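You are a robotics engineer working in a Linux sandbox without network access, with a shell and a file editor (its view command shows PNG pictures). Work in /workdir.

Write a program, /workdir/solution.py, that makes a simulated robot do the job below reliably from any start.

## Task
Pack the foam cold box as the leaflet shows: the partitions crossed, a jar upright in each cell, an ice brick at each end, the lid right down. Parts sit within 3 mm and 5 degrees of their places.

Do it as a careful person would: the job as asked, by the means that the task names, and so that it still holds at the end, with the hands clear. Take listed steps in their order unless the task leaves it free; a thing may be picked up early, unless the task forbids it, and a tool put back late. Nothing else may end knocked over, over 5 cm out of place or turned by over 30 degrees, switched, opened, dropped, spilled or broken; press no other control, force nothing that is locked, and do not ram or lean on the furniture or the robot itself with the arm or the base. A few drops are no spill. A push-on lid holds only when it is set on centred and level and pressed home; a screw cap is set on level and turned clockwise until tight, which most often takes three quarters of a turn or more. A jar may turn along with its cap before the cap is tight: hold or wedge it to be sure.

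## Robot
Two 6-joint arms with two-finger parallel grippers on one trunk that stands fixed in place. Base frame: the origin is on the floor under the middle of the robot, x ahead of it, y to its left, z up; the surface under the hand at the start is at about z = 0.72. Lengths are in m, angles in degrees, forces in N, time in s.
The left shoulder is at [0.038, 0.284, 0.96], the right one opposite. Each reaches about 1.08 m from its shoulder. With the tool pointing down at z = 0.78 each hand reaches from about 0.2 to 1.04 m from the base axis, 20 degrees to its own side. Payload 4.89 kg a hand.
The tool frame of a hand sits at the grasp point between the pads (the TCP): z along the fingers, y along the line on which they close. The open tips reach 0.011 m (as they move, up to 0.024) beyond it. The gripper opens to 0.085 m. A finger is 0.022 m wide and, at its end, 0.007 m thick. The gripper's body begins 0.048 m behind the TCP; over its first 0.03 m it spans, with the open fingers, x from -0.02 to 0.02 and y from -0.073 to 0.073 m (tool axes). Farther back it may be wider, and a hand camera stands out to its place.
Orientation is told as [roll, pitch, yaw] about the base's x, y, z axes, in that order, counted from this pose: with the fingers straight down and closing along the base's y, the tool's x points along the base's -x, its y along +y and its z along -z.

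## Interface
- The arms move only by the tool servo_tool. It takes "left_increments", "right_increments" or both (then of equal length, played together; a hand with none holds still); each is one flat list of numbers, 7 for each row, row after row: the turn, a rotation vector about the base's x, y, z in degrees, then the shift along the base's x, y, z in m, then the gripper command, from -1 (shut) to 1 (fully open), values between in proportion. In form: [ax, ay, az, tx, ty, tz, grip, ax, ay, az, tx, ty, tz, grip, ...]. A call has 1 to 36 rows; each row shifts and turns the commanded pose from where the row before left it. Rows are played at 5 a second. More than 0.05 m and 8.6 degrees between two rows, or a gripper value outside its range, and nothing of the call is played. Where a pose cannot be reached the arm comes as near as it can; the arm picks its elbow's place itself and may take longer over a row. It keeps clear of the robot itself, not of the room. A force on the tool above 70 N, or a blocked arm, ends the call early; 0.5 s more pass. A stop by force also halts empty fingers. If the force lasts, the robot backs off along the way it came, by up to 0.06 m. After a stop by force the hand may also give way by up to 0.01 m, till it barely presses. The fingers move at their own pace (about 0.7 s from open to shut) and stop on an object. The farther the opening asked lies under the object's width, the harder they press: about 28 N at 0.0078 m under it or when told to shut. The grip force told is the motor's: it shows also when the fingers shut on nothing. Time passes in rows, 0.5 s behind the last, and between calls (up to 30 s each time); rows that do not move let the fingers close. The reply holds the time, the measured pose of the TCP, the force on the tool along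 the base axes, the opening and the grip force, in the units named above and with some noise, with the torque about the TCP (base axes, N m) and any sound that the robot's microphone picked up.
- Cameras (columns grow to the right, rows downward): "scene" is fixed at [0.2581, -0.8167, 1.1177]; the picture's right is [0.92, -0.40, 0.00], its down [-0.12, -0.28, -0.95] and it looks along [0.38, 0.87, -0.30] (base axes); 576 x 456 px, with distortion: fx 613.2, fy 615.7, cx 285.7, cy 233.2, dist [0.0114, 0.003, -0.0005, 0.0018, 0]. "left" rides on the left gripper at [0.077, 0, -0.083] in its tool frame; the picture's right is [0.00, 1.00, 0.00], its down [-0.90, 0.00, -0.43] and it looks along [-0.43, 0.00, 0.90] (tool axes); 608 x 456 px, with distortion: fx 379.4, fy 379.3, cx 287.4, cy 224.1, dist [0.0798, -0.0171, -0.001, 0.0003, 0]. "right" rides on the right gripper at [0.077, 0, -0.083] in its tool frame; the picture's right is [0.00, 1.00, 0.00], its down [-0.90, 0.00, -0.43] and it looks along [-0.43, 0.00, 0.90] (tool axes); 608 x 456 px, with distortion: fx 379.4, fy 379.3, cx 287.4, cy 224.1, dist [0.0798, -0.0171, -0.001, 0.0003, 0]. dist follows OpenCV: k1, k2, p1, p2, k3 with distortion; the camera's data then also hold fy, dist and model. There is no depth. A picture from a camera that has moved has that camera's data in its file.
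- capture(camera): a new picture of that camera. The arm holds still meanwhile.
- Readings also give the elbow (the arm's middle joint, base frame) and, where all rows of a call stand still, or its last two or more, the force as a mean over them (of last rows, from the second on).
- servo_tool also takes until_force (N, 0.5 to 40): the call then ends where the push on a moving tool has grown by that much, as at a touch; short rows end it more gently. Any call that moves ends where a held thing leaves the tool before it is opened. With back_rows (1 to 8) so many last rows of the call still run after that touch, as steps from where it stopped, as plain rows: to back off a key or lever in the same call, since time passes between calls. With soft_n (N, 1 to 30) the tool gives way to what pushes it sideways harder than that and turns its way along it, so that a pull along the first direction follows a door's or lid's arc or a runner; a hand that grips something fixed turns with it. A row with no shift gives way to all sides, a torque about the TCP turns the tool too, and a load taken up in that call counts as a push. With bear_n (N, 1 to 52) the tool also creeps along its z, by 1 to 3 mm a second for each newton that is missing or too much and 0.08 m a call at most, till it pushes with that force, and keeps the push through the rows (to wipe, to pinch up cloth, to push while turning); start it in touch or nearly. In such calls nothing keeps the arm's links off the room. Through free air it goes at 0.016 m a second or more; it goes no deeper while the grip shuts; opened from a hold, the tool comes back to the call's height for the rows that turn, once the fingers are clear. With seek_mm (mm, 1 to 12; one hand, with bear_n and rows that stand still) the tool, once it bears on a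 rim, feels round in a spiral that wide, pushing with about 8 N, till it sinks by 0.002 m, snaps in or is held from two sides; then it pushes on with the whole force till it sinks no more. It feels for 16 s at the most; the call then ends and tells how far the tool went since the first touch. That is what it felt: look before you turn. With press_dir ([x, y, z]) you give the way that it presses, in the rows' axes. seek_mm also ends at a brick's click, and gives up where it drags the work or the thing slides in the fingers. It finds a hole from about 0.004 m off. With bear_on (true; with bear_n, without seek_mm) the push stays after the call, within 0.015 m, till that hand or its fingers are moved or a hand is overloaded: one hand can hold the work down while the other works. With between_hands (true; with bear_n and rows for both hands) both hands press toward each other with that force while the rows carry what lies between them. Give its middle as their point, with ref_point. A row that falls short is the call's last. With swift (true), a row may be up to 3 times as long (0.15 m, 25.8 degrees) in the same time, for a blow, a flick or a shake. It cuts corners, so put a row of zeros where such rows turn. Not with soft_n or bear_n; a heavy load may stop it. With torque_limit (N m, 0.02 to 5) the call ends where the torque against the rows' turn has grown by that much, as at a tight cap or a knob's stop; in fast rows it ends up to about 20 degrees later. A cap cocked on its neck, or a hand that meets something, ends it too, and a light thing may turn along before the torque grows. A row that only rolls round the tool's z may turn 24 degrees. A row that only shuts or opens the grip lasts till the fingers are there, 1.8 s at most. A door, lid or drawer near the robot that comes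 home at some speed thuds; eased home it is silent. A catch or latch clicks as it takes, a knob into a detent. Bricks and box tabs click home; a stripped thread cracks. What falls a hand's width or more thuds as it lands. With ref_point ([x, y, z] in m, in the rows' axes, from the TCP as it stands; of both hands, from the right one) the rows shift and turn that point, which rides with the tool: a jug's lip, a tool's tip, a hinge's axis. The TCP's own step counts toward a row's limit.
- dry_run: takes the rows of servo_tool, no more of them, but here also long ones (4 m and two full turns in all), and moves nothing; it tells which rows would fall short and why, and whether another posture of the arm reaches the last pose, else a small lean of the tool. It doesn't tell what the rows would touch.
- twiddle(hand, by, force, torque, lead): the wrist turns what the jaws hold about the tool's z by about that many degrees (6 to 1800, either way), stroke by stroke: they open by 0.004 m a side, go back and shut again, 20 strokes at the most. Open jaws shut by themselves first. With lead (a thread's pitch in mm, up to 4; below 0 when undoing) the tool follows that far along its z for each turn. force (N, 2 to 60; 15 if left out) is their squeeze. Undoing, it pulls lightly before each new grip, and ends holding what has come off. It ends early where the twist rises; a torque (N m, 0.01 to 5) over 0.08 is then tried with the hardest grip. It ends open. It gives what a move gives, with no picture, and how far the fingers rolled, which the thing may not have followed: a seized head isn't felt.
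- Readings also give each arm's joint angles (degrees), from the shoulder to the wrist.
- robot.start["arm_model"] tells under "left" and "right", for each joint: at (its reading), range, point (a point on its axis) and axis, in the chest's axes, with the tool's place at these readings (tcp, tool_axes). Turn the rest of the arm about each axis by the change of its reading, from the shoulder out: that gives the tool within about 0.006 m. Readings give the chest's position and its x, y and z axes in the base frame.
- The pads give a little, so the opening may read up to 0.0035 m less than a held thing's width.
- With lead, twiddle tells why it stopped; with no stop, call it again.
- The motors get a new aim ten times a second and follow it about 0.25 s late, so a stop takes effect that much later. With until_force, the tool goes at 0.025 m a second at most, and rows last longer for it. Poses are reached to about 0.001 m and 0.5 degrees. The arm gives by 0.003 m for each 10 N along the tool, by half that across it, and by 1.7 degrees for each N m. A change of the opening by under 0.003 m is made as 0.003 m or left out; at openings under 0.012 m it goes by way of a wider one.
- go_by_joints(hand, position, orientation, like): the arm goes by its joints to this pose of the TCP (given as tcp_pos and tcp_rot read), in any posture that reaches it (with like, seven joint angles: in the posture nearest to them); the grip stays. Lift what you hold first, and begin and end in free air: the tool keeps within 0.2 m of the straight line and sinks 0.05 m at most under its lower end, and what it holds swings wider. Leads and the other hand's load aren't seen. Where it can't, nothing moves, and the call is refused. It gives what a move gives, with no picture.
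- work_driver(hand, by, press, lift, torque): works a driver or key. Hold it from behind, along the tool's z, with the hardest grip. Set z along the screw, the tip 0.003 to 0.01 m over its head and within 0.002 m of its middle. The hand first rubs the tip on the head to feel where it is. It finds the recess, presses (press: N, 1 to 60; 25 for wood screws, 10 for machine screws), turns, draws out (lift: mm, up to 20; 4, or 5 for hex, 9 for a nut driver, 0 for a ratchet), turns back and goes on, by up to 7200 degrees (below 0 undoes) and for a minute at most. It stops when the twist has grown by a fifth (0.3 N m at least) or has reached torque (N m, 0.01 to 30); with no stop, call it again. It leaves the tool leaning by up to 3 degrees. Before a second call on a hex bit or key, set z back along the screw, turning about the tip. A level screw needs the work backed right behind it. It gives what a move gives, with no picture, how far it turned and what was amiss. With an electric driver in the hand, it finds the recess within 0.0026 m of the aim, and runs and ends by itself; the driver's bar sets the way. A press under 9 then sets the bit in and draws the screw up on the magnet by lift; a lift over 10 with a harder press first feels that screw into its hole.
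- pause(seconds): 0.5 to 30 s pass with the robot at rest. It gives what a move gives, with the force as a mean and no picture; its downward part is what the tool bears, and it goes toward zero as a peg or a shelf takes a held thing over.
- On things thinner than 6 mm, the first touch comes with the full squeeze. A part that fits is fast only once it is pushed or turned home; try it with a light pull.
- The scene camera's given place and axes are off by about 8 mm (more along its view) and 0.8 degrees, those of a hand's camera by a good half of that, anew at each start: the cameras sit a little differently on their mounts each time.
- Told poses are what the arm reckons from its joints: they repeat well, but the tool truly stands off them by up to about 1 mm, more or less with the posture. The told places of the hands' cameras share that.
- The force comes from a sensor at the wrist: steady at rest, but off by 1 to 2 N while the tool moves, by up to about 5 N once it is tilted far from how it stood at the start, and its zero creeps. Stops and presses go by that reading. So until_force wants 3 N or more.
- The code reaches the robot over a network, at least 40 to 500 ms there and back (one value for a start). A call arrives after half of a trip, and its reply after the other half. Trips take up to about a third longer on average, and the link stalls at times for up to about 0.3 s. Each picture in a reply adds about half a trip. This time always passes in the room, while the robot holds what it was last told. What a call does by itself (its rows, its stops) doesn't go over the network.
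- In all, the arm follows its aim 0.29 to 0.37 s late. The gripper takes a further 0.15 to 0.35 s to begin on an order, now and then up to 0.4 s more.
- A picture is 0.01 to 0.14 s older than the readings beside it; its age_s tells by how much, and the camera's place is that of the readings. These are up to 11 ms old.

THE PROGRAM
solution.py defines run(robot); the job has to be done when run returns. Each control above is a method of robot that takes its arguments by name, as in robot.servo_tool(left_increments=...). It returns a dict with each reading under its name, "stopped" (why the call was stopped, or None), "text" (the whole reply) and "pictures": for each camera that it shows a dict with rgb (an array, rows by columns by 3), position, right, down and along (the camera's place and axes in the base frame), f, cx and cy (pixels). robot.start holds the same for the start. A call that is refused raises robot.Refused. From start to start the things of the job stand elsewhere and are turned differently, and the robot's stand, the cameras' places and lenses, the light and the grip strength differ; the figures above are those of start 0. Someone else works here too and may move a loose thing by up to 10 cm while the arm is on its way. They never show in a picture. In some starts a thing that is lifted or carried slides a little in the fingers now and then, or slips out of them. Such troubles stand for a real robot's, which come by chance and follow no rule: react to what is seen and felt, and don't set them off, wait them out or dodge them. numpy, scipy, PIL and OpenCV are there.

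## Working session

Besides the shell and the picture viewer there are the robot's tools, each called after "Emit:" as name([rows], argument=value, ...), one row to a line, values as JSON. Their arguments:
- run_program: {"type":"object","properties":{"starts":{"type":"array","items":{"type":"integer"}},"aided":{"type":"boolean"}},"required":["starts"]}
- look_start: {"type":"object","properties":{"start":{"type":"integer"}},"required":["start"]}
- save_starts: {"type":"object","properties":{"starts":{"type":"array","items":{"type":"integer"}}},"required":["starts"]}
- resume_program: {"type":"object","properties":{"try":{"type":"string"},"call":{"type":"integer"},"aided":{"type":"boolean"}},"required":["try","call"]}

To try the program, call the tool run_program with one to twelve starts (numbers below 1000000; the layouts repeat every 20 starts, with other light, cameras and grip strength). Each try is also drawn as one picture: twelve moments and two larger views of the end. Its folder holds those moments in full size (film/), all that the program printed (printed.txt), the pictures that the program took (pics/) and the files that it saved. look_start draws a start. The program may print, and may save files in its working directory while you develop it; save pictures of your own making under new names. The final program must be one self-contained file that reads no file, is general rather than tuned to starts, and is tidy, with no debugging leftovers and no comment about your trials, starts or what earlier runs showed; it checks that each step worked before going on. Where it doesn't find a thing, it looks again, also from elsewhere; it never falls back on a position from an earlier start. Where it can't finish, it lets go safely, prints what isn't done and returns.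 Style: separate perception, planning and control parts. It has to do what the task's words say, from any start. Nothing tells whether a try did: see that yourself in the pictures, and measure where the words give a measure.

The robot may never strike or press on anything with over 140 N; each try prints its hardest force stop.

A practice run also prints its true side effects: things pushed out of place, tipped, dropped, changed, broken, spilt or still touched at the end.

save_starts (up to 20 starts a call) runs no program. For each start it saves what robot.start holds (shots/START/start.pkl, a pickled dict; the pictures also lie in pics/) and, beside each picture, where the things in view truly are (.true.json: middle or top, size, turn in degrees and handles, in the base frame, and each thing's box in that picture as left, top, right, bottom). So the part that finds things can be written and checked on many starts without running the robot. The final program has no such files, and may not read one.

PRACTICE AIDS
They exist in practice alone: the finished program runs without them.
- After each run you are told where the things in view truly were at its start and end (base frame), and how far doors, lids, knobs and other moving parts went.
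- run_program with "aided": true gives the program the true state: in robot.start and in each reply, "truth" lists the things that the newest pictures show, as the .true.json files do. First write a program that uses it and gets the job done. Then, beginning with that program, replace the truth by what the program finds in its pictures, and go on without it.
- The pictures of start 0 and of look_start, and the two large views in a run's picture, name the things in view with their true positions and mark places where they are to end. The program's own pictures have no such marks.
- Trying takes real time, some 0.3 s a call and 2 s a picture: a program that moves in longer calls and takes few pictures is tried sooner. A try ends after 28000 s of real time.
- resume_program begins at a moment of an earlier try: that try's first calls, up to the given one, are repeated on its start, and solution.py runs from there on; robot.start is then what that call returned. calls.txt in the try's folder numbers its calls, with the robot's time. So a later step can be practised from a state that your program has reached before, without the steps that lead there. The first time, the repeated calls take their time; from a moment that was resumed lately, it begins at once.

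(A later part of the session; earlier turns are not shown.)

```bash
cd /workdir && ls && cat build.sh && wc -l src/*.py && cat src/f_job.py
```

```text
ana1.py
ana2.py
build.sh
calls.py
collect.py
data.py
dev.py
devwrap.py
ex1.py
ex2.py
ex3.py
ex4.py
exp
exp.sh
fal.py
geo0.py
lib0.py
lib1.py
m1.py
m2.py
pics
runs
shots
show_truth.py
showlog.py
slides.py
solution.py
src
start0
sub.py
summ.py
t1.py
t10.py
t11.py
t12.py
t13.py
t14.py
t15.py
t16.py
t17.py
t18.py
t19.py
t2.py
t20.py
t21.py
t22.py
t23.py
t24.py
t25.py
t26.py
t27.py
t28.py
t29.py
t3.py
t30.py
t31.py
t32.py
t33.py
t34.py
t35.py
t36.py
t37.py
t38.py
t39.py
t4.py
t40.py
t41.py
t42.py
t43.py
t5.py
t6.py
t7.py
t8.py
t9.py
tmp
view.py
#!/bin/bash
cd /workdir; cat src/[a-f]_*.py > solution.py; [ "$1" = dev ] && sed "s/^_DROPS = 0/_DROPS = ${2:-0}/; s/^_LIDS = 0/_LIDS = ${3:-0}/" devwrap.py >> solution.py; python3 -c "import solution"; wc -l solution.py
   85 src/a_geometry.py
  154 src/b_shapes.py
  536 src/c_vision.py
  251 src/d_plan.py
  193 src/e_control.py
  606 src/f_job.py
 1825 total


# ============================================================================
# The job.
# ============================================================================

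STANDING = np.array([0.006, 0.006, 0.0015, 0.1, 0.1, 4.0])
TRACKING = np.array([0.002, 0.002, 0.0005, 0.1, 0.1, 1.0])


class Packer:
    def __init__(self, robot):
        self.hands = [Hand(robot, "left"), Hand(robot, "right")]
        self.active = self.hands[0]
        self.box = None
        self.packed = {}    # place: pose in the box's frame
        self.undone = list(CONTENTS)
        self.seen = {shape: [] for shape in HANDLING}
        self.homes = {shape: [] for shape in HANDLING}  # where parts were taken from
        self.tried = []     # tool poses from which a part could not be taken
        self.clutter = np.zeros((0, 3))     # what else stands round the fallen part that was examined last
        self.lid_home = None    # where the lid lay when it was first taken
        self.sweep = [(hand, np.array([x, y * hand.outward, TABLE + 0.06])) for x, y in SWEEP for hand in self.hands]

    def other(self, hand):
        return self.hands[hand is self.hands[0]]

    def use(self, hand):
        self.other(hand).park()
        self.active = hand
        return hand

    def nearer_hand(self, pose):
        return self.hands[int(pose[1, 3] < self.box[1, 3])]

    # ---- The box

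    def without_contents(self, view):
        view = view.without_parts()
        for place, pose in self.packed.items():
            if place.shape not in PARTITIONS:
                points = apply(pose, place.shape.points)
                points[:, 2] = np.maximum(points[:, 2], BOX.top)
                view.hide(apply(self.box, points), margin=2)
        return view

    def box_guesses(self, hand):
        if self.box is not None:
            yield self.box
        for point in sorted((point for owner, point in self.sweep if owner is hand), key=lambda point: abs(point[1])):
            fits = detect(BOX, hand.look_from(viewpoint(point, 0.42)), point, 0.28, leeway=FREE, most=4)
            yield from (facing(on_table(fit.pose), 90) for fit in fits[:2] if fit.support > 0.4)

    def find_box(self, hand):
        """Measures the box from above, searching for it if need be; gives the view and the fit."""
        options = {} if hand.calibrated else dict(leeway=FREE, rises=np.arange(-0.016, 0.017, 0.004), wide=False)
        for guess in self.box_guesses(hand):
            for _ in range(3):
                view = hand.look_from(box_viewpoint(guess, *OVERHEAD_VIEW))
                fit = spot(BOX, view.without_parts(), guess, **options)
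                if fit is None:
                    break
                settled, guess = misplacement(BOX, fit.pose, guess) < 0.02, on_table(fit.pose)
                if settled:
                    self.box = guess
                    return view, fit
        raise Setback("the box is not to be seen")

    def calibrate(self, hand):
        """Finds how the hand's camera truly sits, from views of the box."""
        hand.mount = np.eye(4)
        views, fits = ([item] for item in self.find_box(hand))
        hand.mount, box, misfit = calibrate(views, fits)
        for station in CALIBRATION_VIEWS:
            view = hand.look_from(box_viewpoint(box, *station))
            fit = spot(BOX, view, box, FREE, rises=(-0.003, 0, 0.003), wide=False)
            if fit:
                views.append(view)
                fits.append(fit)
                hand.mount, box, misfit = calibrate(views, fits)
        if len(views) > 4 and misfit > 0.6:
            hand.mount, box, misfit = min((calibrate(views[:left_out] + views[left_out + 1:], fits[:left_out] + fits[left_out + 1:])
                                           for left_out in range(len(views))), key=lambda result: result[2])
        if len(views) < 4 or misfit > 1.2:
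            raise Setback(f"the {hand.side} camera's views of the box disagree")
        self.box, hand.calibrated = box, True

    def track_box(self, hand, view):
        """Updates the box's pose from a near view, else from above; tells whether it still stands where it stood."""
        before = self.box
        fit = spot(SHADED_BOX, self.without_contents(view), before, TRACKING, wide=False)
        if fit is None or misplacement(BOX, fit.pose, before) > 0.005:
            self.find_box(hand)
            return misplacement(BOX, self.box, before) < 0.002
        self.box = on_table(fit.pose)
        return True

    def look_into_box(self, hand):
        """Views from above and aslant, each with the box's pose as it shows there."""
        above, _ = self.find_box(hand)
        views = [(above, self.box)]
        for station in INSPECTION_VIEWS:
            view = hand.look_from(box_viewpoint(self.box, *station))
            fit = spot(BOX, view.without_parts(), self.box, TRACKING, wide=False)
            if fit:
                views.append((view, levelled(fit.pose)))
        if len(views) < 2:
            raise Setback("the box does not stay in its place")
        return views

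    def inspect(self, views):
        """Notes what stands in the box, and which places are not yet right."""
        for place in reversed(CONTENTS):
            if place.shape in PARTITIONS and any(other.shape is JAR for other in self.packed):
                break
            fits = [(box, fit_packed(place.shape, view, box @ place.pose)) for view, box in views]
            pose = consensus(place.shape, [relative(box, fit.pose) for box, fit in fits if fit])
            self.packed.pop(place, None)
            if pose is not None:
                self.packed[place] = pose
        self.undone = [place for place in CONTENTS if place not in self.packed
                       or misplacement(place.shape, self.packed[place], place.pose) > HANDLING[place.shape].tolerance]

    # ---- Finding and taking a part

    def loose(self, pose):
        return not inside(self.box, pose)

    def survey(self, hand, point):
        view = self.use(hand).look_from(viewpoint(point, 0.42))
        for shape, poses in self.seen.items():
            if any(place.shape is shape and place not in self.packed for place in CONTENTS + [LID_PLACE]):
                for fit in detect(shape, view, point, 0.28, leeway=STANDING):
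                    if (self.loose(fit.pose) and convincing(shape, fit, view)
                            and all(apart(fit.pose, pose) > 0.02 for pose in poses)):
                        poses.append(at_height(levelled(fit.pose), shape.rest))
        return view

    def sightings(self, shape):
        """Where such a part may be: first as last seen, then from new looks all over the table."""
        poses, stops = self.seen[shape], self.sweep
        if self.homes[shape]:
            stops = sorted(stops, key=lambda stop: np.linalg.norm(stop[1] - self.homes[shape][-1][:3, 3]))
        for stop in [None] + stops:
            if stop:
                view = self.survey(*stop)
                if not poses:
                    self.seek_fallen(shape, view, stop[1])
            poses.sort(key=lambda pose: apart(pose, self.box))
            while poses:
                yield poses.pop(0)

    def seek_fallen(self, shape, view, point):
        """Notes a lid that lies askew in this view, or stands up a jar or brick that lies there."""
        if shape is LID:
            pose = find_lid([view], upright(*point), 0.28)
            if pose is not None:
                self.note(LID, pose)
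        elif shape in (JAR, BRICK) and self.homes[JAR]:
            for guess in self.fallen_in(shape, view, point):
                if self.stand_up(shape, self.examine(shape, guess)):
                    break

    def forget(self, shape, pose):
        self.seen[shape][:] = [other for other in self.seen[shape] if apart(other, pose) > 0.02]

    def note(self, shape, pose):
        self.forget(shape, pose)
        self.seen[shape].append(pose)

    def measure(self, hand, shape, guess):
        """A part's pose from close by, following it if it is not quite at `guess`; None if it isn't seen."""
        handling = HANDLING[shape]
        for _ in range(3):
            station = top_of(shape, guess), handling.distance, 0 if shape.round else wrap(yaw_of(guess) - handling.look_turn)
            if shape is LID:
                pose = find_lid([hand.look_from(viewpoint(*station, lean)) for lean in (0, -28)], guess, 0.16)
            else:
                fit = spot(shape, hand.look_from(viewpoint(*station, 10)), guess, STANDING, wanted=self.loose)
                pose = fit and levelled(fit.pose)
            if pose is None:
                return None
            if misplacement(shape, pose, guess) < 0.015:
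                return upright(*pose[:3, 3]) if shape.round else facing(pose, 15)
            guess = pose
        return None

    def target(self, place, yaw):
        """A place's pose now, turned the way that suits a hand which comes with this yaw."""
        return facing(self.box @ place.pose, np.clip(yaw, -20, 20))

    def choose_lean(self, hand, place, pose):
        target = self.target(place, yaw_of(pose))
        for lean in (0, 10, -10, 18, -18, 26, -26):
            tool = tool_on_part(place.shape, lean)
            if hand.reaches([at_height(pose, CARRY) @ tool, at_height(target, CARRY) @ tool, target @ tool]):
                return lean
        return None

    def grasp(self, hand, shape, pose, lean):
        """Goes down on a part, looking once more on the way, and shuts on it."""
        approach, tool = HANDLING[shape].approach, tool_on_part(shape, lean)
        hand.rise()
        hand.opening = approach
        hand.travel(pose @ upright(z=max(0.045, TRAVEL - (pose @ tool)[2, 3])) @ tool)
        hand.move(pose @ upright(z=0.045) @ tool)
        fit = refine(shape, pose, hand.look(), (0.0007, 0.002, 0.0007, 0.02, 0.02, 1.0), (5, 3, 2.5, 2.5))
        if fit.support < 0.45 or misplacement(shape, fit.pose, pose) > 0.005:
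            raise Setback(f"the {shape.name} is no longer where it was")
        hand.move(fit.pose @ upright(z=0.04) @ tool)
        if not hand.feel_toward(fit.pose @ tool, 6):
            self.tried.append(fit.pose @ tool)
            raise Setback(f"the fingers met something on the way to the {shape.name}")
        self.shut_on(hand, shape, fit.pose, tool)

    def shut_on(self, hand, shape, pose, tool, width=None):
        """Shuts on a part from the tool pose `tool` in its frame, across its usual width or the one given."""
        opening, handling = hand.opening, HANDLING[shape]
        widths, release = ((width - 0.005, width + 0.004), opening) if width else (handling.widths, handling.release)
        for _ in range(2):
            hand.set_opening(0)
            if hand.holds(*widths):
                held = np.linalg.inv(tool)
                held[[0, 2], 3] = relative(hand.pose, pose)[[0, 2], 3]
                hand.load = Load(shape, held, pose, release)
                return
            hand.set_opening(opening)
        raise Setback(f"the fingers did not get hold of the {shape.name}")

    def take(self, place):
        """Finds a part for this place and lifts it; gives the hand that has it."""
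        shape = place.shape
        for guess in self.sightings(shape):
            hand = self.use(self.nearer_hand(guess))
            pose = self.measure(hand, shape, guess)
            if pose is not None and shape in (JAR, BRICK):
                self.forget(shape, pose)
                standing, pose = pose, unhindered(shape, pose, cloud(self.scene(), 0.004)[0], self.tried)
                if pose is None:
                    self.stand_up(shape, self.examine(shape, standing))
            lean = None if pose is None else self.choose_lean(hand, place, pose)
            if lean is not None:
                self.note(shape, pose)
                self.grasp(hand, shape, pose, lean)
                self.homes[shape] = [home for home in self.homes[shape] if apart(home, pose) > 0.03] + [pose]
                hand.rise()
                self.forget(shape, pose)
                return hand
        raise Setback(f"no {shape.name} is to be seen within reach")

    # ---- Packing

    def let_go(self, hand):
        """Opens the fingers. A jar's cap may cling to a pad: a fresh grip lower down frees it."""
        load, hand.load = hand.load, None
        pose, gap = hand.pose @ load.pose, hand.pose[:3, 1] * (load.release - hand.width) / 2
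        hand.set_opening(load.release)
        for _ in range(2):
            if load.shape is JAR and clings(JAR, hand.look(), pose, gap):
                hand.lower(upright(z=-0.002) @ hand.aim, 8)
                hand.set_opening(0)
                hand.set_opening(load.release)
            else:
                break

    def put_back(self, hand):
        """Sets the load down at its origin, or on a free spot if something is in the way there."""
        load, shape = hand.load, hand.load.shape
        others = (pose for pose in self.resting_poses(hand) if apart(pose, load.origin) > 0.03) if shape in (JAR, BRICK) else ()
        for pose in itertools.islice(itertools.chain([load.origin], others), 4):
            tool, foot = pose @ np.linalg.inv(load.pose), foot_of(shape, pose)
            hand.travel(upright(z=CARRY - foot) @ tool)
            hand.lower(upright(z=-0.002 if shape in PARTITIONS else TABLE - 0.006 - foot) @ tool, 5)
            if foot_of(shape, hand.pose @ load.pose) < foot + 0.025:
                break
        self.let_go(hand)
        if shape is LID or tilt_of(pose) < 1:
            self.note(shape, pose)

    def push_home(self, hand, shape, pose, lean, forces):
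        """Presses on a part that should stand at `pose`; tells whether it is then felt to be right down."""
        summit = shape.points[:, 2].max()
        tool = pose @ pointing((HANDLING[shape].along, 0, summit), 0, lean) @ upright(z=-tip_length(0))
        return any(abs(hand.press(tool, force) - pose[2, 3] - summit) < 0.002 for force in forces)

    def insert(self, hand, place):
        load, shape = hand.load, place.shape
< truncated lines 374-382 >
...     view = hand.look()
            if shape not in PARTITIONS:
                fit = fit_held(shape, view, hand.pose @ load.pose)
                if fit.support < 0.55:
                    raise Setback(f"the {shape.name} sits badly in the fingers")
                load.pose = relative(hand.pose, fit.pose)
            hand.hide_load(view)
            if not self.track_box(hand, view):
                continue
            hand.move(tool_for(CARRY - 0.004, shift))
            descend = hand.lower if shape in PARTITIONS else hand.set_down
            touched = descend(tool_for(TABLE + FLOOR - 0.006, shift), 6)
            excess = (hand.pose @ load.pose)[2, 3] - TABLE - FLOOR
            if touched and excess < 0.022:
                self.let_go(hand)
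                if shape in PARTITIONS and excess > 0.002:
                    if not self.push_home(hand, shape, self.target(place, taken_at), hand.lean, (8, 16)):
                        raise Setback(f"the {shape.name} is not right down")
                return
        raise Setback(f"the {shape.name} does not go in")

    def reseat(self, hand, place):
        """Shifts a part that stands in its cell, but not in the middle of it."""
        shape = place.shape
        target = self.target(place, 0)
        pose = facing(self.box @ self.packed[place], yaw_of(target))
        tool = tool_on_part(shape, self.choose_lean(hand, place, pose) or 0)
        hand.rise()
        hand.opening = HANDLING[shape].release
        hand.travel(at_height(pose @ tool, TRAVEL))
        if hand.lower(pose @ tool, 5):
            hand.move(upright(z=0.001) @ hand.aim)
        self.shut_on(hand, shape, pose, tool)
        tool = np.linalg.inv(hand.load.pose)
        hand.move(upright(z=0.004) @ pose @ tool)
        hand.move(upright(z=0.004) @ target @ tool)
        hand.set_down(upright(z=-0.005) @ target @ tool, 5)
        self.let_go(hand)

    # ---- A jar or brick that has fallen over

    def scene(self):
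        return [(BOX, self.box), *[(place.shape, self.box @ pose) for place, pose in self.packed.items()],
                *[(shape, pose) for shape, poses in self.seen.items() for pose in poses]]

    def obstacles(self):
        return np.vstack([cloud(self.scene(), 0.004)[0], self.clutter])

    def fallen_in(self, shape, view, point):
        """Where such parts seem to lie in this view; one that has already been reached for in vain comes last."""
        found = []
        for _ in range(2):
            scene = self.scene() + [(shape, pose) for pose in found]
            guess = fit_fallen(shape, [view], scene, upright(*point), 0.22, 0.28, loose=True)
            if guess is None:
                break
            found.append(guess)
        return sorted(found, key=lambda pose: sum(apart(pose @ frame(shape.middle), tool) < 0.06 for tool in self.tried))

    def examine(self, shape, guess):
        """The pose of a part seen lying at about `guess`, from three sides; None if there is none."""
        for _ in range(2):
            if guess is None:
                break
            hand, centre = self.use(self.nearer_hand(guess)), apply(guess, shape.middle)
            views = [hand.look_from(viewpoint(centre, *station)) for station in FALLEN_VIEWS]
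            guess = fit_fallen(shape, views, self.scene(), upright(*centre), 0.05, 0.05, self.loose(upright(*centre)))
            if guess is not None and np.linalg.norm(apply(guess, shape.middle) - centre) < 0.05:
                pose = sharpen(shape, guess, views)
                self.clutter = find_clutter(views, self.scene() + [(shape, pose)], centre)
                return pose
        return None

    def choose_pickup(self, shape, pose):
        """A hand and its grip: if possible one from which the part can be stood up, else any that shifts it."""
        if pose is None:
            return None, None
        near = self.nearer_hand(pose)
        for margin in (0.001, -0.002):
            grips = list(itertools.islice(pickups(shape, pose, self.obstacles(), self.tried, margin), 80))
            for hand, choosy in ((near, True), (self.other(near), True), (near, False)):
                usable = (grip for grip in grips if not choosy or handovers(shape, grip, hand.outward) is not None)
                for grip in itertools.islice(usable, 8):
                    if self.use(hand).reaches([upright(z=0.12) @ pose @ grip.tool, pose @ grip.tool]):
                        return hand, grip
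        return None, None

    def free_spots(self, shape):
        """Where there may be room for a part: where others were taken from, beside those and in front of the box."""
        def amid(*shapes):
            return np.mean([home[:3, 3] for kind in shapes for home in self.homes[kind]], axis=0)

        spots = list(self.homes[shape])
        if self.homes[JAR]:
            spots += [upright(*amid(JAR), yaw) for yaw in (0, 90)]
        front = min(home[0, 3] for homes in self.homes.values() for home in homes)
        spots += [upright(x, self.box[1, 3] + y, TABLE, 90) for x in (front, front - 0.03) for y in (-0.04, 0.04)]
        rack = upright(*amid(*PARTITIONS), yaw_of(self.homes[SHORT_CARD][0]))
        return spots + [rack @ upright(x, 0, 0, 90) for x in (-0.1, 0.1)]

    def resting_poses(self, hand):
        """Where the hand can set its jar or brick down, the best first."""
        shape, grip = hand.load.shape, Grip(np.linalg.inv(hand.load.pose), hand.width, hand.load.release, 0)
        for pose in resting_places(shape, grip, self.free_spots(shape), self.obstacles()):
            if hand.reaches([upright(z=CARRY - TABLE) @ pose @ grip.tool, pose @ grip.tool]):
                yield pose

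    def choose_resting_place(self, hand):
        pose = next(self.resting_poses(hand), None)
        if pose is None:
            raise Setback(f"there is no room for the {hand.load.shape.name}")
        hand.load.origin = pose

    def close_in(self, hand, shape, pose, grip, standoff):
        """Comes at a part along the fingers and shuts on it; backs off if that fails."""
        tool = pose @ grip.tool
        hand.opening = grip.opening
        hand.travel(tool @ upright(z=-standoff))
        try:
            if not hand.feel_toward(tool, 5):
                raise Setback(f"the fingers met something on the way to the fallen {shape.name}")
            self.shut_on(hand, shape, pose, grip.tool, grip.width)
        except Setback:
            self.tried.append(tool)
            hand.move(tool @ upright(z=-standoff))
            raise

    def hand_over(self, giver, grip, turn):
        """Has the other hand take the part by this grip, above where it is to stand; gives that hand."""
        taker, load = self.other(giver), giver.load
        giver.move(at_height(giver.aim, max(giver.aim[2, 3], TABLE + 0.18)))
        for share in (0, 0.5, 1):
            pose = upright(*(1 - share) * load.origin[:2, 3] + (share * 0.58, 0), TABLE + 0.18) @ turn
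            if giver.reaches([pose @ np.linalg.inv(load.pose)]):
                giver.travel(pose @ np.linalg.inv(load.pose))
                if taker.reaches([pose @ grip.tool]):
                    break
        else:
            raise Setback(f"the hands cannot pass the {load.shape.name}")
        self.close_in(taker, load.shape, pose, grip, 0.07)
        giver.load = None
        giver.set_opening(load.release)
        giver.move(giver.aim @ upright(z=-0.08))
        self.choose_resting_place(self.use(taker))
        return taker

    def drag(self, shape, pose):
        """Draws a part away from what it lies against with the finger tips; gives where it should then be."""
        hand, points = self.use(self.nearer_hand(pose)), apply(pose, shape.skin(0.004)[0])
        top = max(points[np.linalg.norm((points - apply(pose, shape.middle))[:, :2], axis=1) < 0.004], key=lambda point: point[2])
        away = way_out(shape, pose, self.obstacles())
        if away is None:
            return None
        tool = pointing(top + (0, 0, tip_length(0)), wrap(np.degrees(np.arctan2(away[1], away[0]))))
        if not hand.reaches([at_height(tool, TRAVEL), tool]):
            return None
        hand.rise()
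        hand.opening = 0
        hand.travel(at_height(tool, TRAVEL))
        hand.lower(upright(z=-0.012) @ tool, 4)
        hand.lower(frame(0.028 * away) @ hand.aim, 15)
        hand.rise()
        return frame(0.028 * away) @ pose

    def stand_up(self, shape, pose):
        """Picks up a part that lies at `pose` and stands it on a free spot; tells whether it could be got at."""
        hand, grip = self.choose_pickup(shape, pose)
        if hand is None and pose is not None and self.loose(pose @ frame(shape.middle)):
            pose = self.examine(shape, self.drag(shape, pose))
            hand, grip = self.choose_pickup(shape, pose)
        if hand is None:
            return False
        tool = pose @ grip.tool
        self.close_in(hand, shape, pose, grip, max(0.05, (tool[2, 3] - TRAVEL) / tool[2, 2]))
        hand.rise()
        self.choose_resting_place(hand)
        for passing in handovers(shape, grip, hand.outward) or []:
            hand = self.hand_over(hand, *passing)
        self.put_back(hand)
        return True

    def empty_out(self, views):
        """Takes out a jar or brick that has fallen into the box or against it; tells whether there was one."""
        for shape in (BRICK, JAR):
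            if self.homes[shape] and any(place.shape is shape and place not in self.packed for place in CONTENTS):
                guess = fit_fallen(shape, views, self.scene(), self.box, 0.13, 0.085, loose=False)
                near = guess is not None and inside(self.box, guess @ frame(shape.middle), 0.02)
                pose = self.examine(shape, guess) if near else None
                if pose is not None:
                    if not self.stand_up(shape, pose):
                        raise Setback(f"the fallen {shape.name} cannot be got at")
                    return True
        return False

    # ---- The lid

    def box_unmoved(self, hand):
        """Has the free hand look at the box under the hovering lid."""
        watcher = self.other(hand)
        view = watcher.look_from(viewpoint(top_of(BOX, self.box), 0.42, wrap(yaw_of(self.box), 90 * hand.outward), 35))
        view.hide(apply(hand.pose @ hand.load.pose, LID.points))
        fit = refine(BOX, self.box, self.without_contents(view), TRACKING, (5, 3, 2.5, 2.5))
        return fit.weakest > 0.4 and misplacement(BOX, fit.pose, self.box) < 0.005

    @staticmethod
    def seat_lid(hand, tool):
        """The grip squashes the lid, so it is let spring back just above its seat and then centred by loose fingers."""
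        hand.lower(upright(z=0.009) @ tool, 4, pace=0.0025)
        hand.load = None
        hand.set_opening(0.052)
        hand.lower(upright(z=0.004) @ tool, 5)
        hand.set_opening(0.028)
        hand.set_opening(HANDLING[LID].release)

    def close_box(self):
        """Sets the lid on and presses it home."""
        if self.active is not self.hands[0]:
            self.find_box(self.use(self.hands[0]))
        hand = self.take(LID_PLACE)
        origin = hand.load.origin
        if self.lid_home is None:
            self.lid_home = origin
        tool = np.linalg.inv(hand.load.pose)
        beside = upright(min(origin[0, 3], self.box[0, 3]), origin[1, 3], CARRY, yaw_of(origin))
        for _ in range(3):
            hand.travel(beside @ tool)
            target = self.target(LID_PLACE, yaw_of(origin))
            hand.travel(at_height(target, CARRY + 0.04) @ tool)
            if self.box_unmoved(hand):
                break
            hand.travel(beside @ tool)
            self.find_box(self.other(hand))
            self.other(hand).park()
        else:
            raise Setback("the box does not stay in its place")
        hand.move(at_height(target, CARRY) @ tool)
        self.seat_lid(hand, target @ tool)
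        if not self.push_home(hand, LID, target, hand.lean, (25, 40)):
            raise Setback("the lid is not right down")
        seen = self.measure(hand, LID, target)
        if seen is not None and (tilt_of(seen) > 3 or abs(seen[2, 3] - target[2, 3]) > 0.005):
            raise Setback("the lid sits askew")

    def clear_box(self):
        """Takes a lid that has come to lie on or against the box back to where it lay at first."""
        hand = self.nearer_hand(self.lid_home)
        poses = (self.measure(self.use(hand), LID, guess) for guess in self.sightings(LID))
        pose = next((pose for pose in poses if pose is not None), None)
        if pose is None:
            return
        self.seen[LID][:] = [pose]
        if apart(pose, self.lid_home) > 0.03 and clearance(LID, pose, cloud([(BOX, self.box)], 0.004)[0]) < 0.03:
            self.grasp(hand, LID, pose, self.choose_lean(hand, LID_PLACE, pose) or 0)
            self.seen[LID].clear()
            hand.load.origin = facing(self.lid_home, np.clip(yaw_of(pose), -20, 20))
            self.put_back(hand)

    # ---- The whole

    def step(self):
        """Looks at how things stand and does the next thing; tells whether that finished the job."""
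        for hand in reversed(self.hands):
            if not hand.calibrated:
                self.calibrate(self.use(hand))
        if self.lid_home is not None:
            self.clear_box()
        views = self.look_into_box(self.use(self.active))
        self.inspect(views)
        if self.empty_out([view for view, _ in views]):
            return False
        if not self.undone:
            self.close_box()
            return True
        place = self.undone[0]
        if place in self.packed:
            self.reseat(self.active, place)
        else:
            self.insert(self.take(place), place)
        return False

    def make_safe(self, withdraw):
        """Sets down whatever is held and withdraws the hands."""
        for hand in self.hands:
            for _ in range(3):
                try:
                    if hand.load:
                        self.use(hand)
                        self.put_back(hand)
                    withdraw(hand)
                    break
                except Setback as setback:
                    print(f"Setback: {setback}.")

    def run(self):
        setbacks, done = Counter(), False
        for _ in range(40):
            try:
                done = self.step()
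            except Setback as setback:
                print(f"Setback: {setback}.")
                setbacks[str(setback)] += 1
                self.make_safe(Hand.rise)
            if done or any(count > (1 if "to be seen" in text else 6) for text, count in setbacks.items()):
                break
        self.make_safe(Hand.park)
        missing = ", ".join(place.shape.name for place in self.undone + [LID_PLACE])
        print("Done: the box is packed and the lid is right down." if done else f"Not in place: {missing}.")


def run(robot):
    Packer(robot).run()
```

```bash
cd /workdir && cat src/e_control.py && cat devwrap.py
```

```text
# ============================================================================
# Control: one arm with its gripper and camera.
# ============================================================================

class Setback(Exception):
    """A step went wrong in a way that another attempt may mend."""


@dataclass
class Load:
    shape: Shape
    pose: np.ndarray    # in the tool's frame
    origin: np.ndarray  # where it may be set down again
    release: float      # opening to let go


class Hand:
    def __init__(self, robot, side):
        self.robot, self.side = robot, side
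        self.outward = 1 if side == "left" else -1
        self.read(robot.start)
        self.aim, self.opening = self.pose, FULL_OPENING
        self.mount, self.calibrated = np.eye(4), False
        self.load = None
        self.parked = False

    def read(self, reply):
        turn = Rotation.from_euler("xyz", reply[self.side + "_tcp_rot"], degrees=True)
        self.pose = frame(reply[self.side + "_tcp_pos"], turn.as_matrix() @ DOWN)
        self.width = reply[self.side + "_gripper_width"]
        self.grip_force = reply[self.side + "_gripper_force"]

    def step(self, start, goal):
        turn = Rotation.from_matrix(goal[:3, :3] @ start[:3, :3].T).as_rotvec(degrees=True)
        return np.append(turn, goal[:3, 3] - start[:3, 3])

    def increments(self, steps):
        command = 2 * self.opening / FULL_OPENING - 1
        return {self.side + "_increments": [float(value) for step in steps for value in (*step, command)]}

    def play(self, goal, shares, **options):
        """Goes toward `goal` in rows that take these shares of the way; tells why it was stopped, if it was."""
        step, self.parked = self.step(self.aim, goal), False
        for first in range(0, len(shares), 36):
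            try:
                reply = self.robot.servo_tool(**self.increments(np.outer(shares[first:first + 36], step)), **options)
            except self.robot.Refused as refusal:
                raise Setback(f"the {self.side} arm refused a move") from refusal
            self.read(reply)
            if reply["stopped"]:
                if "row's line" in reply["stopped"] and step[3:].any():
                    share = (self.pose[:3, 3] - self.aim[:3, 3]) @ step[3:] / (step[3:] @ step[3:])
                    self.aim = frame(self.aim[:3, 3] + share * step[3:], self.aim[:3, :3])
                else:
                    self.aim = self.pose
                return reply["stopped"]
        self.aim = goal
        return None

    def rest(self, rows=3):
        for _ in range(3):
            if not self.play(self.aim, np.zeros(rows)):
                break

    def set_opening(self, opening):
        if opening != self.opening:
            self.opening = opening
            self.rest()

    def holds(self, least, greatest=FULL_OPENING):
        if not (least < self.width < greatest and self.grip_force > 0.6):
            self.rest(6)
        return least < self.width < greatest and self.grip_force > 0.6

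    def check_load(self):
        if self.load and not self.holds(min(HANDLING[self.load.shape].widths[0], 0.01)):
            name, self.load = self.load.shape.name, None
            raise Setback(f"the {name} slipped out of the fingers")

    def move(self, goal):
        """A straight, smooth move through free air, as near to `goal` as the arm gets."""
        for attempt in range(5):
            step = self.step(self.aim, goal)
            rows = int(np.ceil(1.5 * max(np.linalg.norm(step[3:]) / 0.04, np.linalg.norm(step[:3]) / 8.4, 0.1)))
            times = np.linspace(0, 1, rows + 1)
            stopped = self.play(goal, np.append(np.diff(times ** 2 * (3 - 2 * times)), 0))
            self.check_load()
            if stopped and "left the tool" not in stopped:
                raise Setback(f"the {self.side} arm was {stopped}")
            if not stopped:
                miss = self.step(self.pose, goal)
                if np.linalg.norm(miss[3:]) < 0.0015 and np.linalg.norm(miss[:3]) < 1:
                    return
                self.aim = self.pose
                if attempt:
                    return

    def lower(self, goal, force, pace=0.005):
        """A slow move that ends at a touch; tells whether there was one."""
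        for _ in range(5):
            rows = int(np.linalg.norm(self.step(self.aim, goal)[3:]) / pace) + 1
            stopped = self.play(goal, np.full(rows, 1 / rows), until_force=force)
            if not stopped or "left the tool" not in stopped:
                break
            self.check_load()
        return bool(stopped)

    def feel_toward(self, goal, force):
        """Moves the open fingers round a part; tells whether they got there."""
        return not self.lower(goal, force) or relative(self.pose, goal)[2, 3] < 0.005

    def set_down(self, goal, force):
        """Lowers to a touch, and once more if the arm has strayed sideways on its way."""
        touched = self.lower(goal, force)
        stray = self.pose[:2, 3] - goal[:2, 3]
        if not touched or np.linalg.norm(stray) < 0.0006:
            return touched
        self.move(upright(*-stray, 0.005) @ self.aim)
        return self.lower(upright(*-stray) @ goal, force)

    def press(self, tool, force):
        """Presses with shut fingers near this pose; gives the height at which they then lightly touch."""
        self.move(upright(z=0.035) @ tool)
        self.set_opening(0)
        self.lower(upright(z=-0.035) @ tool, force, pace=0.0025)
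        self.move(upright(z=0.025) @ tool)
        self.rest(8)
        if not self.lower(upright(z=-0.008) @ tool, 3.5):
            return -np.inf
        return apply(self.pose, [(side * 0.009, 0, tip_length(0)) for side in (-1, 1)])[:, 2].min()

    def rise(self):
        """Goes straight up till the fingers and their load are above everything."""
        short = TRAVEL - self.aim[2, 3]
        if self.load:
            short = CARRY - foot_of(self.load.shape, self.aim @ self.load.pose)
        if short > 0.002:
            self.move(upright(z=short) @ self.aim)

    def travel(self, goal):
        self.rise()
        for pose in self.route(self.aim, goal):
            self.move(pose)

    @staticmethod
    def route(start, goal):
        """The poses to pass, so that the wrist does not turn the short way round into its stop."""
        if abs(twist_of(goal) - twist_of(start)) < 150:
            return [goal]
        return [pointing((start[:3, 3] + goal[:3, 3]) / 2, (twist_of(goal) + twist_of(start)) / 2), goal]

    @property
    def lean(self):
        return np.degrees(np.arcsin(-self.aim[2, 0]))

    def park(self):
        if not self.parked:
            self.travel(pointing((0.45, 0.42 * self.outward, TABLE + 0.33)))
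            self.parked = True

    def reaches(self, goals):
        """Whether the arm gets to all of these poses with a little to spare."""
        shoulder = np.array([0.04, 0.4 * self.outward, 0])
        path = [self.aim]
        for goal in goals:
            away = (goal[:3, 3] - shoulder) * (1, 1, 0)
            path += self.route(path[-1], frame(0.012 * away / np.linalg.norm(away)) @ goal)
        steps = [self.step(start, goal) for start, goal in zip(path, path[1:])]
        try:
            return "fall short" not in self.robot.dry_run(**self.increments(steps))["text"]
        except self.robot.Refused:
            return False

    def look(self):
        view = View(self.robot.capture(camera=self.side)["pictures"][self.side], self.mount)
        view.hide_fingers(self.pose, self.width)
        return view

    def hide_load(self, view):
        if self.load:
            points = apply(self.pose @ self.load.pose, self.load.shape.points)
            view.hide(np.vstack([points, points - (0, 0, 0.008)]))

    def look_from(self, tool):
        self.rise()
        if not self.load:
            self.opening = FULL_OPENING
        self.travel(tool)
        view = self.look()
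        self.hide_load(view)
        return view


# ---- development logging only
import pickle, traceback, time as _time
_LOG, _SHOTS, _EV = [], [], []
_NAMES = {'foam cold box': BOX, 'foam lid': LID, 'short partition': SHORT_CARD, 'long partition': LONG_CARD, 'crab roe jar': JAR, 'blue ice brick': BRICK}
_T = [None]
_stack = lambda: '/'.join(f.name for f in traceback.extract_stack()[:-2] if f.filename == traceback.extract_stack()[-1].filename and f.name not in ('run', 'step', '_w', '_play', '_look', '<genexpr>', '<listcomp>', 'travel'))
def _err(shape, pose):
    best = None
    for t in _T[0] or []:
        if _NAMES.get(t['name']) is shape:
            c = t['centre']; T = upright(c[0], c[1], c[2] - t['size'][2] / 2, t['yaw'] + (90 if shape is BRICK else 0))
            d = relative(T, pose) if not shape.round else relative(upright(*T[:3, 3]), pose)
            e = [round(float(x), 1) for x in (*d[:3, 3] * 1000, 0 if shape.round else wrap(yaw_of(d)))]
            if best is None or np.hypot(*e[:2]) < np.hypot(*best[:2]): best = e
    return best
def _ev(*a): _EV.append((len(_LOG), len(_SHOTS) - 1, ' '.join(str(x) for x in a)))
def _fit(shape, f): return 'None' if f is None else 'v%.2f s%.2f w%.2f err %s' % (f.visible, f.support, f.weakest, _err(shape, f.pose))
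def _wrap(name, fn):
    real = globals()[name]
    def _w(*a, **k):
        r = real(*a, **k); fn(r, *a, **k); return r
    globals()[name] = _w
_wrap('spot', lambda r, shape, *a, **k: _ev('spot', _stack(), shape.name, _fit(shape, r)))
def _lid(r, views, *a):
    T = [t for t in _T[0] or [] if t['name'] == 'foam lid']
    _ev('lid', _stack(), len(views), r is not None and (apply(r, (0, 0, .03)).round(3), round(tilt_of(r), 1), T and (((apply(r, (0, 0, .03)) - T[0]['centre']) * 1000).round(1), round(wrap(yaw_of(r) - T[0]['yaw']), 1))), T and T[0]['tilt'])
_wrap('find_lid', _lid)
_wrap('fit_held', lambda r, shape, *a, **k: _ev('held', shape.name, _fit(shape, r), 'tilt %.1f' % tilt_of(r.pose)))
_wrap('fit_packed', lambda r, shape, view, pose: r and _ev('packed', shape.name, _fit(shape, r)))
_wrap('calibrate', lambda r, v, f: _ev('calib', len(v), (r[0][:3, 3] * 1000).round(1), _err(BOX, r[1]), 'rms %.2f' % r[2]))
_wrap('clings', lambda r, *a: _ev('clings', r))
_wrap('consensus', lambda r, shape, poses: poses and _ev('consensus', shape.name, len(poses), [tuple((p[:2, 3] * 1000).round(1).tolist()) for p in poses], r is not None))
def _refine(r, shape, *a, **k):
    caller = traceback.extract_stack()[-3].name
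    if hasattr(Packer, caller): _ev('refine', caller, shape.name, _fit(shape, r))
_wrap('refine', _refine)
def _note(shape, matched, share, pose):
    c = apply(pose, shape.middle); T = [t for t in _T[0] or [] if _NAMES.get(t['name']) is shape]
    t = min(T, key=lambda t: np.linalg.norm(c - t['centre'])) if T else None
    _ev('fallen', _stack(), shape.name, 'm%.0f s%.2f' % (matched, share), c.round(3), 'tilt %.0f' % tilt_of(pose), t and ('err', ((c - t['centre']) * 1000).round(0), t['tilt']))
_cp = Packer.choose_pickup
def _w(s, shape, pose):
    h, g = _cp(s, shape, pose)
    if h is None: _ev('pickup none', pose is None); return h, g
    t = pose @ g.tool
    _ev('pickup', h.side, 'lean %.0f twist %.0f slant %.0f' % (180 - tilt_of(t), twist_of(t), g.slant), g.width, round(g.opening, 3), apply(g.tool, (0, 0, tip_length(g.width))).round(3)); return h, g
Packer.choose_pickup = _w
_ho = Packer.hand_over
def _w(s, giver, g, turn):
    _ev('handover', giver.side, 'slant %.0f twists %.0f %.0f' % (g.slant, twist_of(turn @ np.linalg.inv(giver.load.pose)), twist_of(turn @ g.tool)), g.width, round(g.opening, 3), apply(g.tool, (0, 0, tip_length(g.width))).round(3))
    return _ho(s, giver, g, turn)
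Packer.hand_over = _w
_DROPS = 0
_LIDS = 0
_print = print
def print(*a): _ev('PRINT', *a); _print(*a)
_press = Hand.press
def _w(s, tool, force):
    r = _press(s, tool, force); _ev('press', force, round(r, 4)); return r
Hand.press = _w
class _Robot:
    def __init__(s, r): s.r = r; s.start = r.start; s.Refused = r.Refused; s.hands = {}; _T[0] = r.start.get('truth'); s.n = 0; s.loads = []; s.rows = 0
    def sabotage(s, k):
        if not hasattr(s, 'rng'):
            s.rng = np.random.default_rng(int(s.start['pictures']['left']['rgb'].sum())); s.drops = {int(i): s.rng.uniform(3.5, 15) for i in s.rng.choice(8, abs(_DROPS), replace=False)}
            if _DROPS < 0: s.drops = {int(s.rng.integers(4)): s.rng.uniform(3, 6), int(s.rng.integers(5, 7)): s.rng.uniform(3, 6)}
        side = 'left' if 'left_increments' in k else 'right'; h = s.hands[side]; tag = _stack()
        if not h.load or h.load.shape in PARTITIONS or 'stand_up' in tag or not tag.startswith(('take/rise', 'insert/move', 'close_box/move')): return
        if not any(l is h.load for l in s.loads):
            s.loads.append(h.load); s.rows = 0
            if h.load.shape is LID:
                s.drops = {}
                if sum(l.shape is LID for l in s.loads) <= _LIDS: s.drops[len(s.loads) - 1] = (s.rng.integers(2) + (h.pose[0, 3] > 9), s.rng.uniform(.15, .85))
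        if h.load.shape is LID:
            s.rows += 1; inc = np.reshape(k[side + '_increments'], (-1, 7)); at = s.drops.get(len(s.loads) - 1)
            if at and (inc[:, 4].sum() < -.15 or (at[0] == 0 and s.rng.random() < .5 and len(inc) > 4)):
                j = int(at[1] * len(inc)); inc = np.vstack([inc, np.tile([0, 0, 0, 0, 0, 0, inc[0, 6]], (3, 1))]); inc[j:j + 3, 6] = 2 * (h.width + 0.006) / .085 - 1
                k[side + '_increments'] = inc[:36].ravel().tolist(); del s.drops[len(s.loads) - 1]; _ev('PRINT Setback-dropper', 'lid', j, len(inc))
            return
        at = s.drops.get(len(s.loads) - 1); inc = np.reshape(k[side + '_increments'], (-1, 7))
        if at is not None and s.rows + len(inc) > at:
            j = max(int(at - s.rows), 0); inc = np.vstack([inc, np.tile([0, 0, 0, 0, 0, 0, -1.], (3, 1))]); inc[j:j + 3, 6] = 2 * (h.width + 0.004) / .085 - 1
            if _DROPS < 0:
                t = np.array([*s.rng.uniform(-5, 5, 2), 0, 0, 0, 0, -1]); u = t * (-1, -1, 1, 1, 1, 1, 1); inc = np.vstack([inc[:j], t, t, t * (0, 0, 0, 0, 0, 0, 1), inc[j:], u, u])
            k[side + '_increments'] = inc[:36].ravel().tolist(); del s.drops[len(s.loads) - 1]; _ev('PRINT Setback-dropper', h.load.shape.name, tag, j, len(inc))
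        s.rows += len(inc)
    def servo_tool(s, **k):
        if _DROPS or _LIDS: s.sabotage(k)
        o = s.r.servo_tool(**k); _T[0] = o.get('truth'); s.n += 1
        side = 'left' if 'left_increments' in k else 'right'; inc = np.reshape(k[side + '_increments'], (-1, 7))
        _LOG.append(dict(side=side, tag=_stack(), n=s.n, w=(inc[0, 6] + 1) / 2 * .085, kw={a: b for a, b in k.items() if 'incr' not in a}, o=o)); return o
    def dry_run(s, **k):
        o = s.r.dry_run(**k); s.n += 1
        if 'fall short' in o['text']: _ev('dry', o['text'][:150])
        return o
    def capture(s, camera):
        o = s.r.capture(camera=camera); _T[0] = o.get('truth'); s.n += 1
        p = dict(o['pictures'][camera]); p.pop('rgb'); h = s.hands[camera]
        _SHOTS.append(dict(name=_stack(), side=camera, pic=p, truth=_T[0], tcp=h.pose, w=h.width, mount=h.mount, call=len(_LOG), n=s.n, box=s.packer.box,
                           load=h.load and (h.load.shape.name, h.load.pose))); return o
def run(robot):
    r = _Robot(robot); r.packer = p = Packer(r); r.hands = {h.side: h for h in p.hands}
    try: p.run()
    except Exception: _ev('CRASH', traceback.format_exc()); raise
    finally: pickle.dump(dict(log=_LOG, shots=_SHOTS, ev=_EV), open('meta.pkl', 'wb'))
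```

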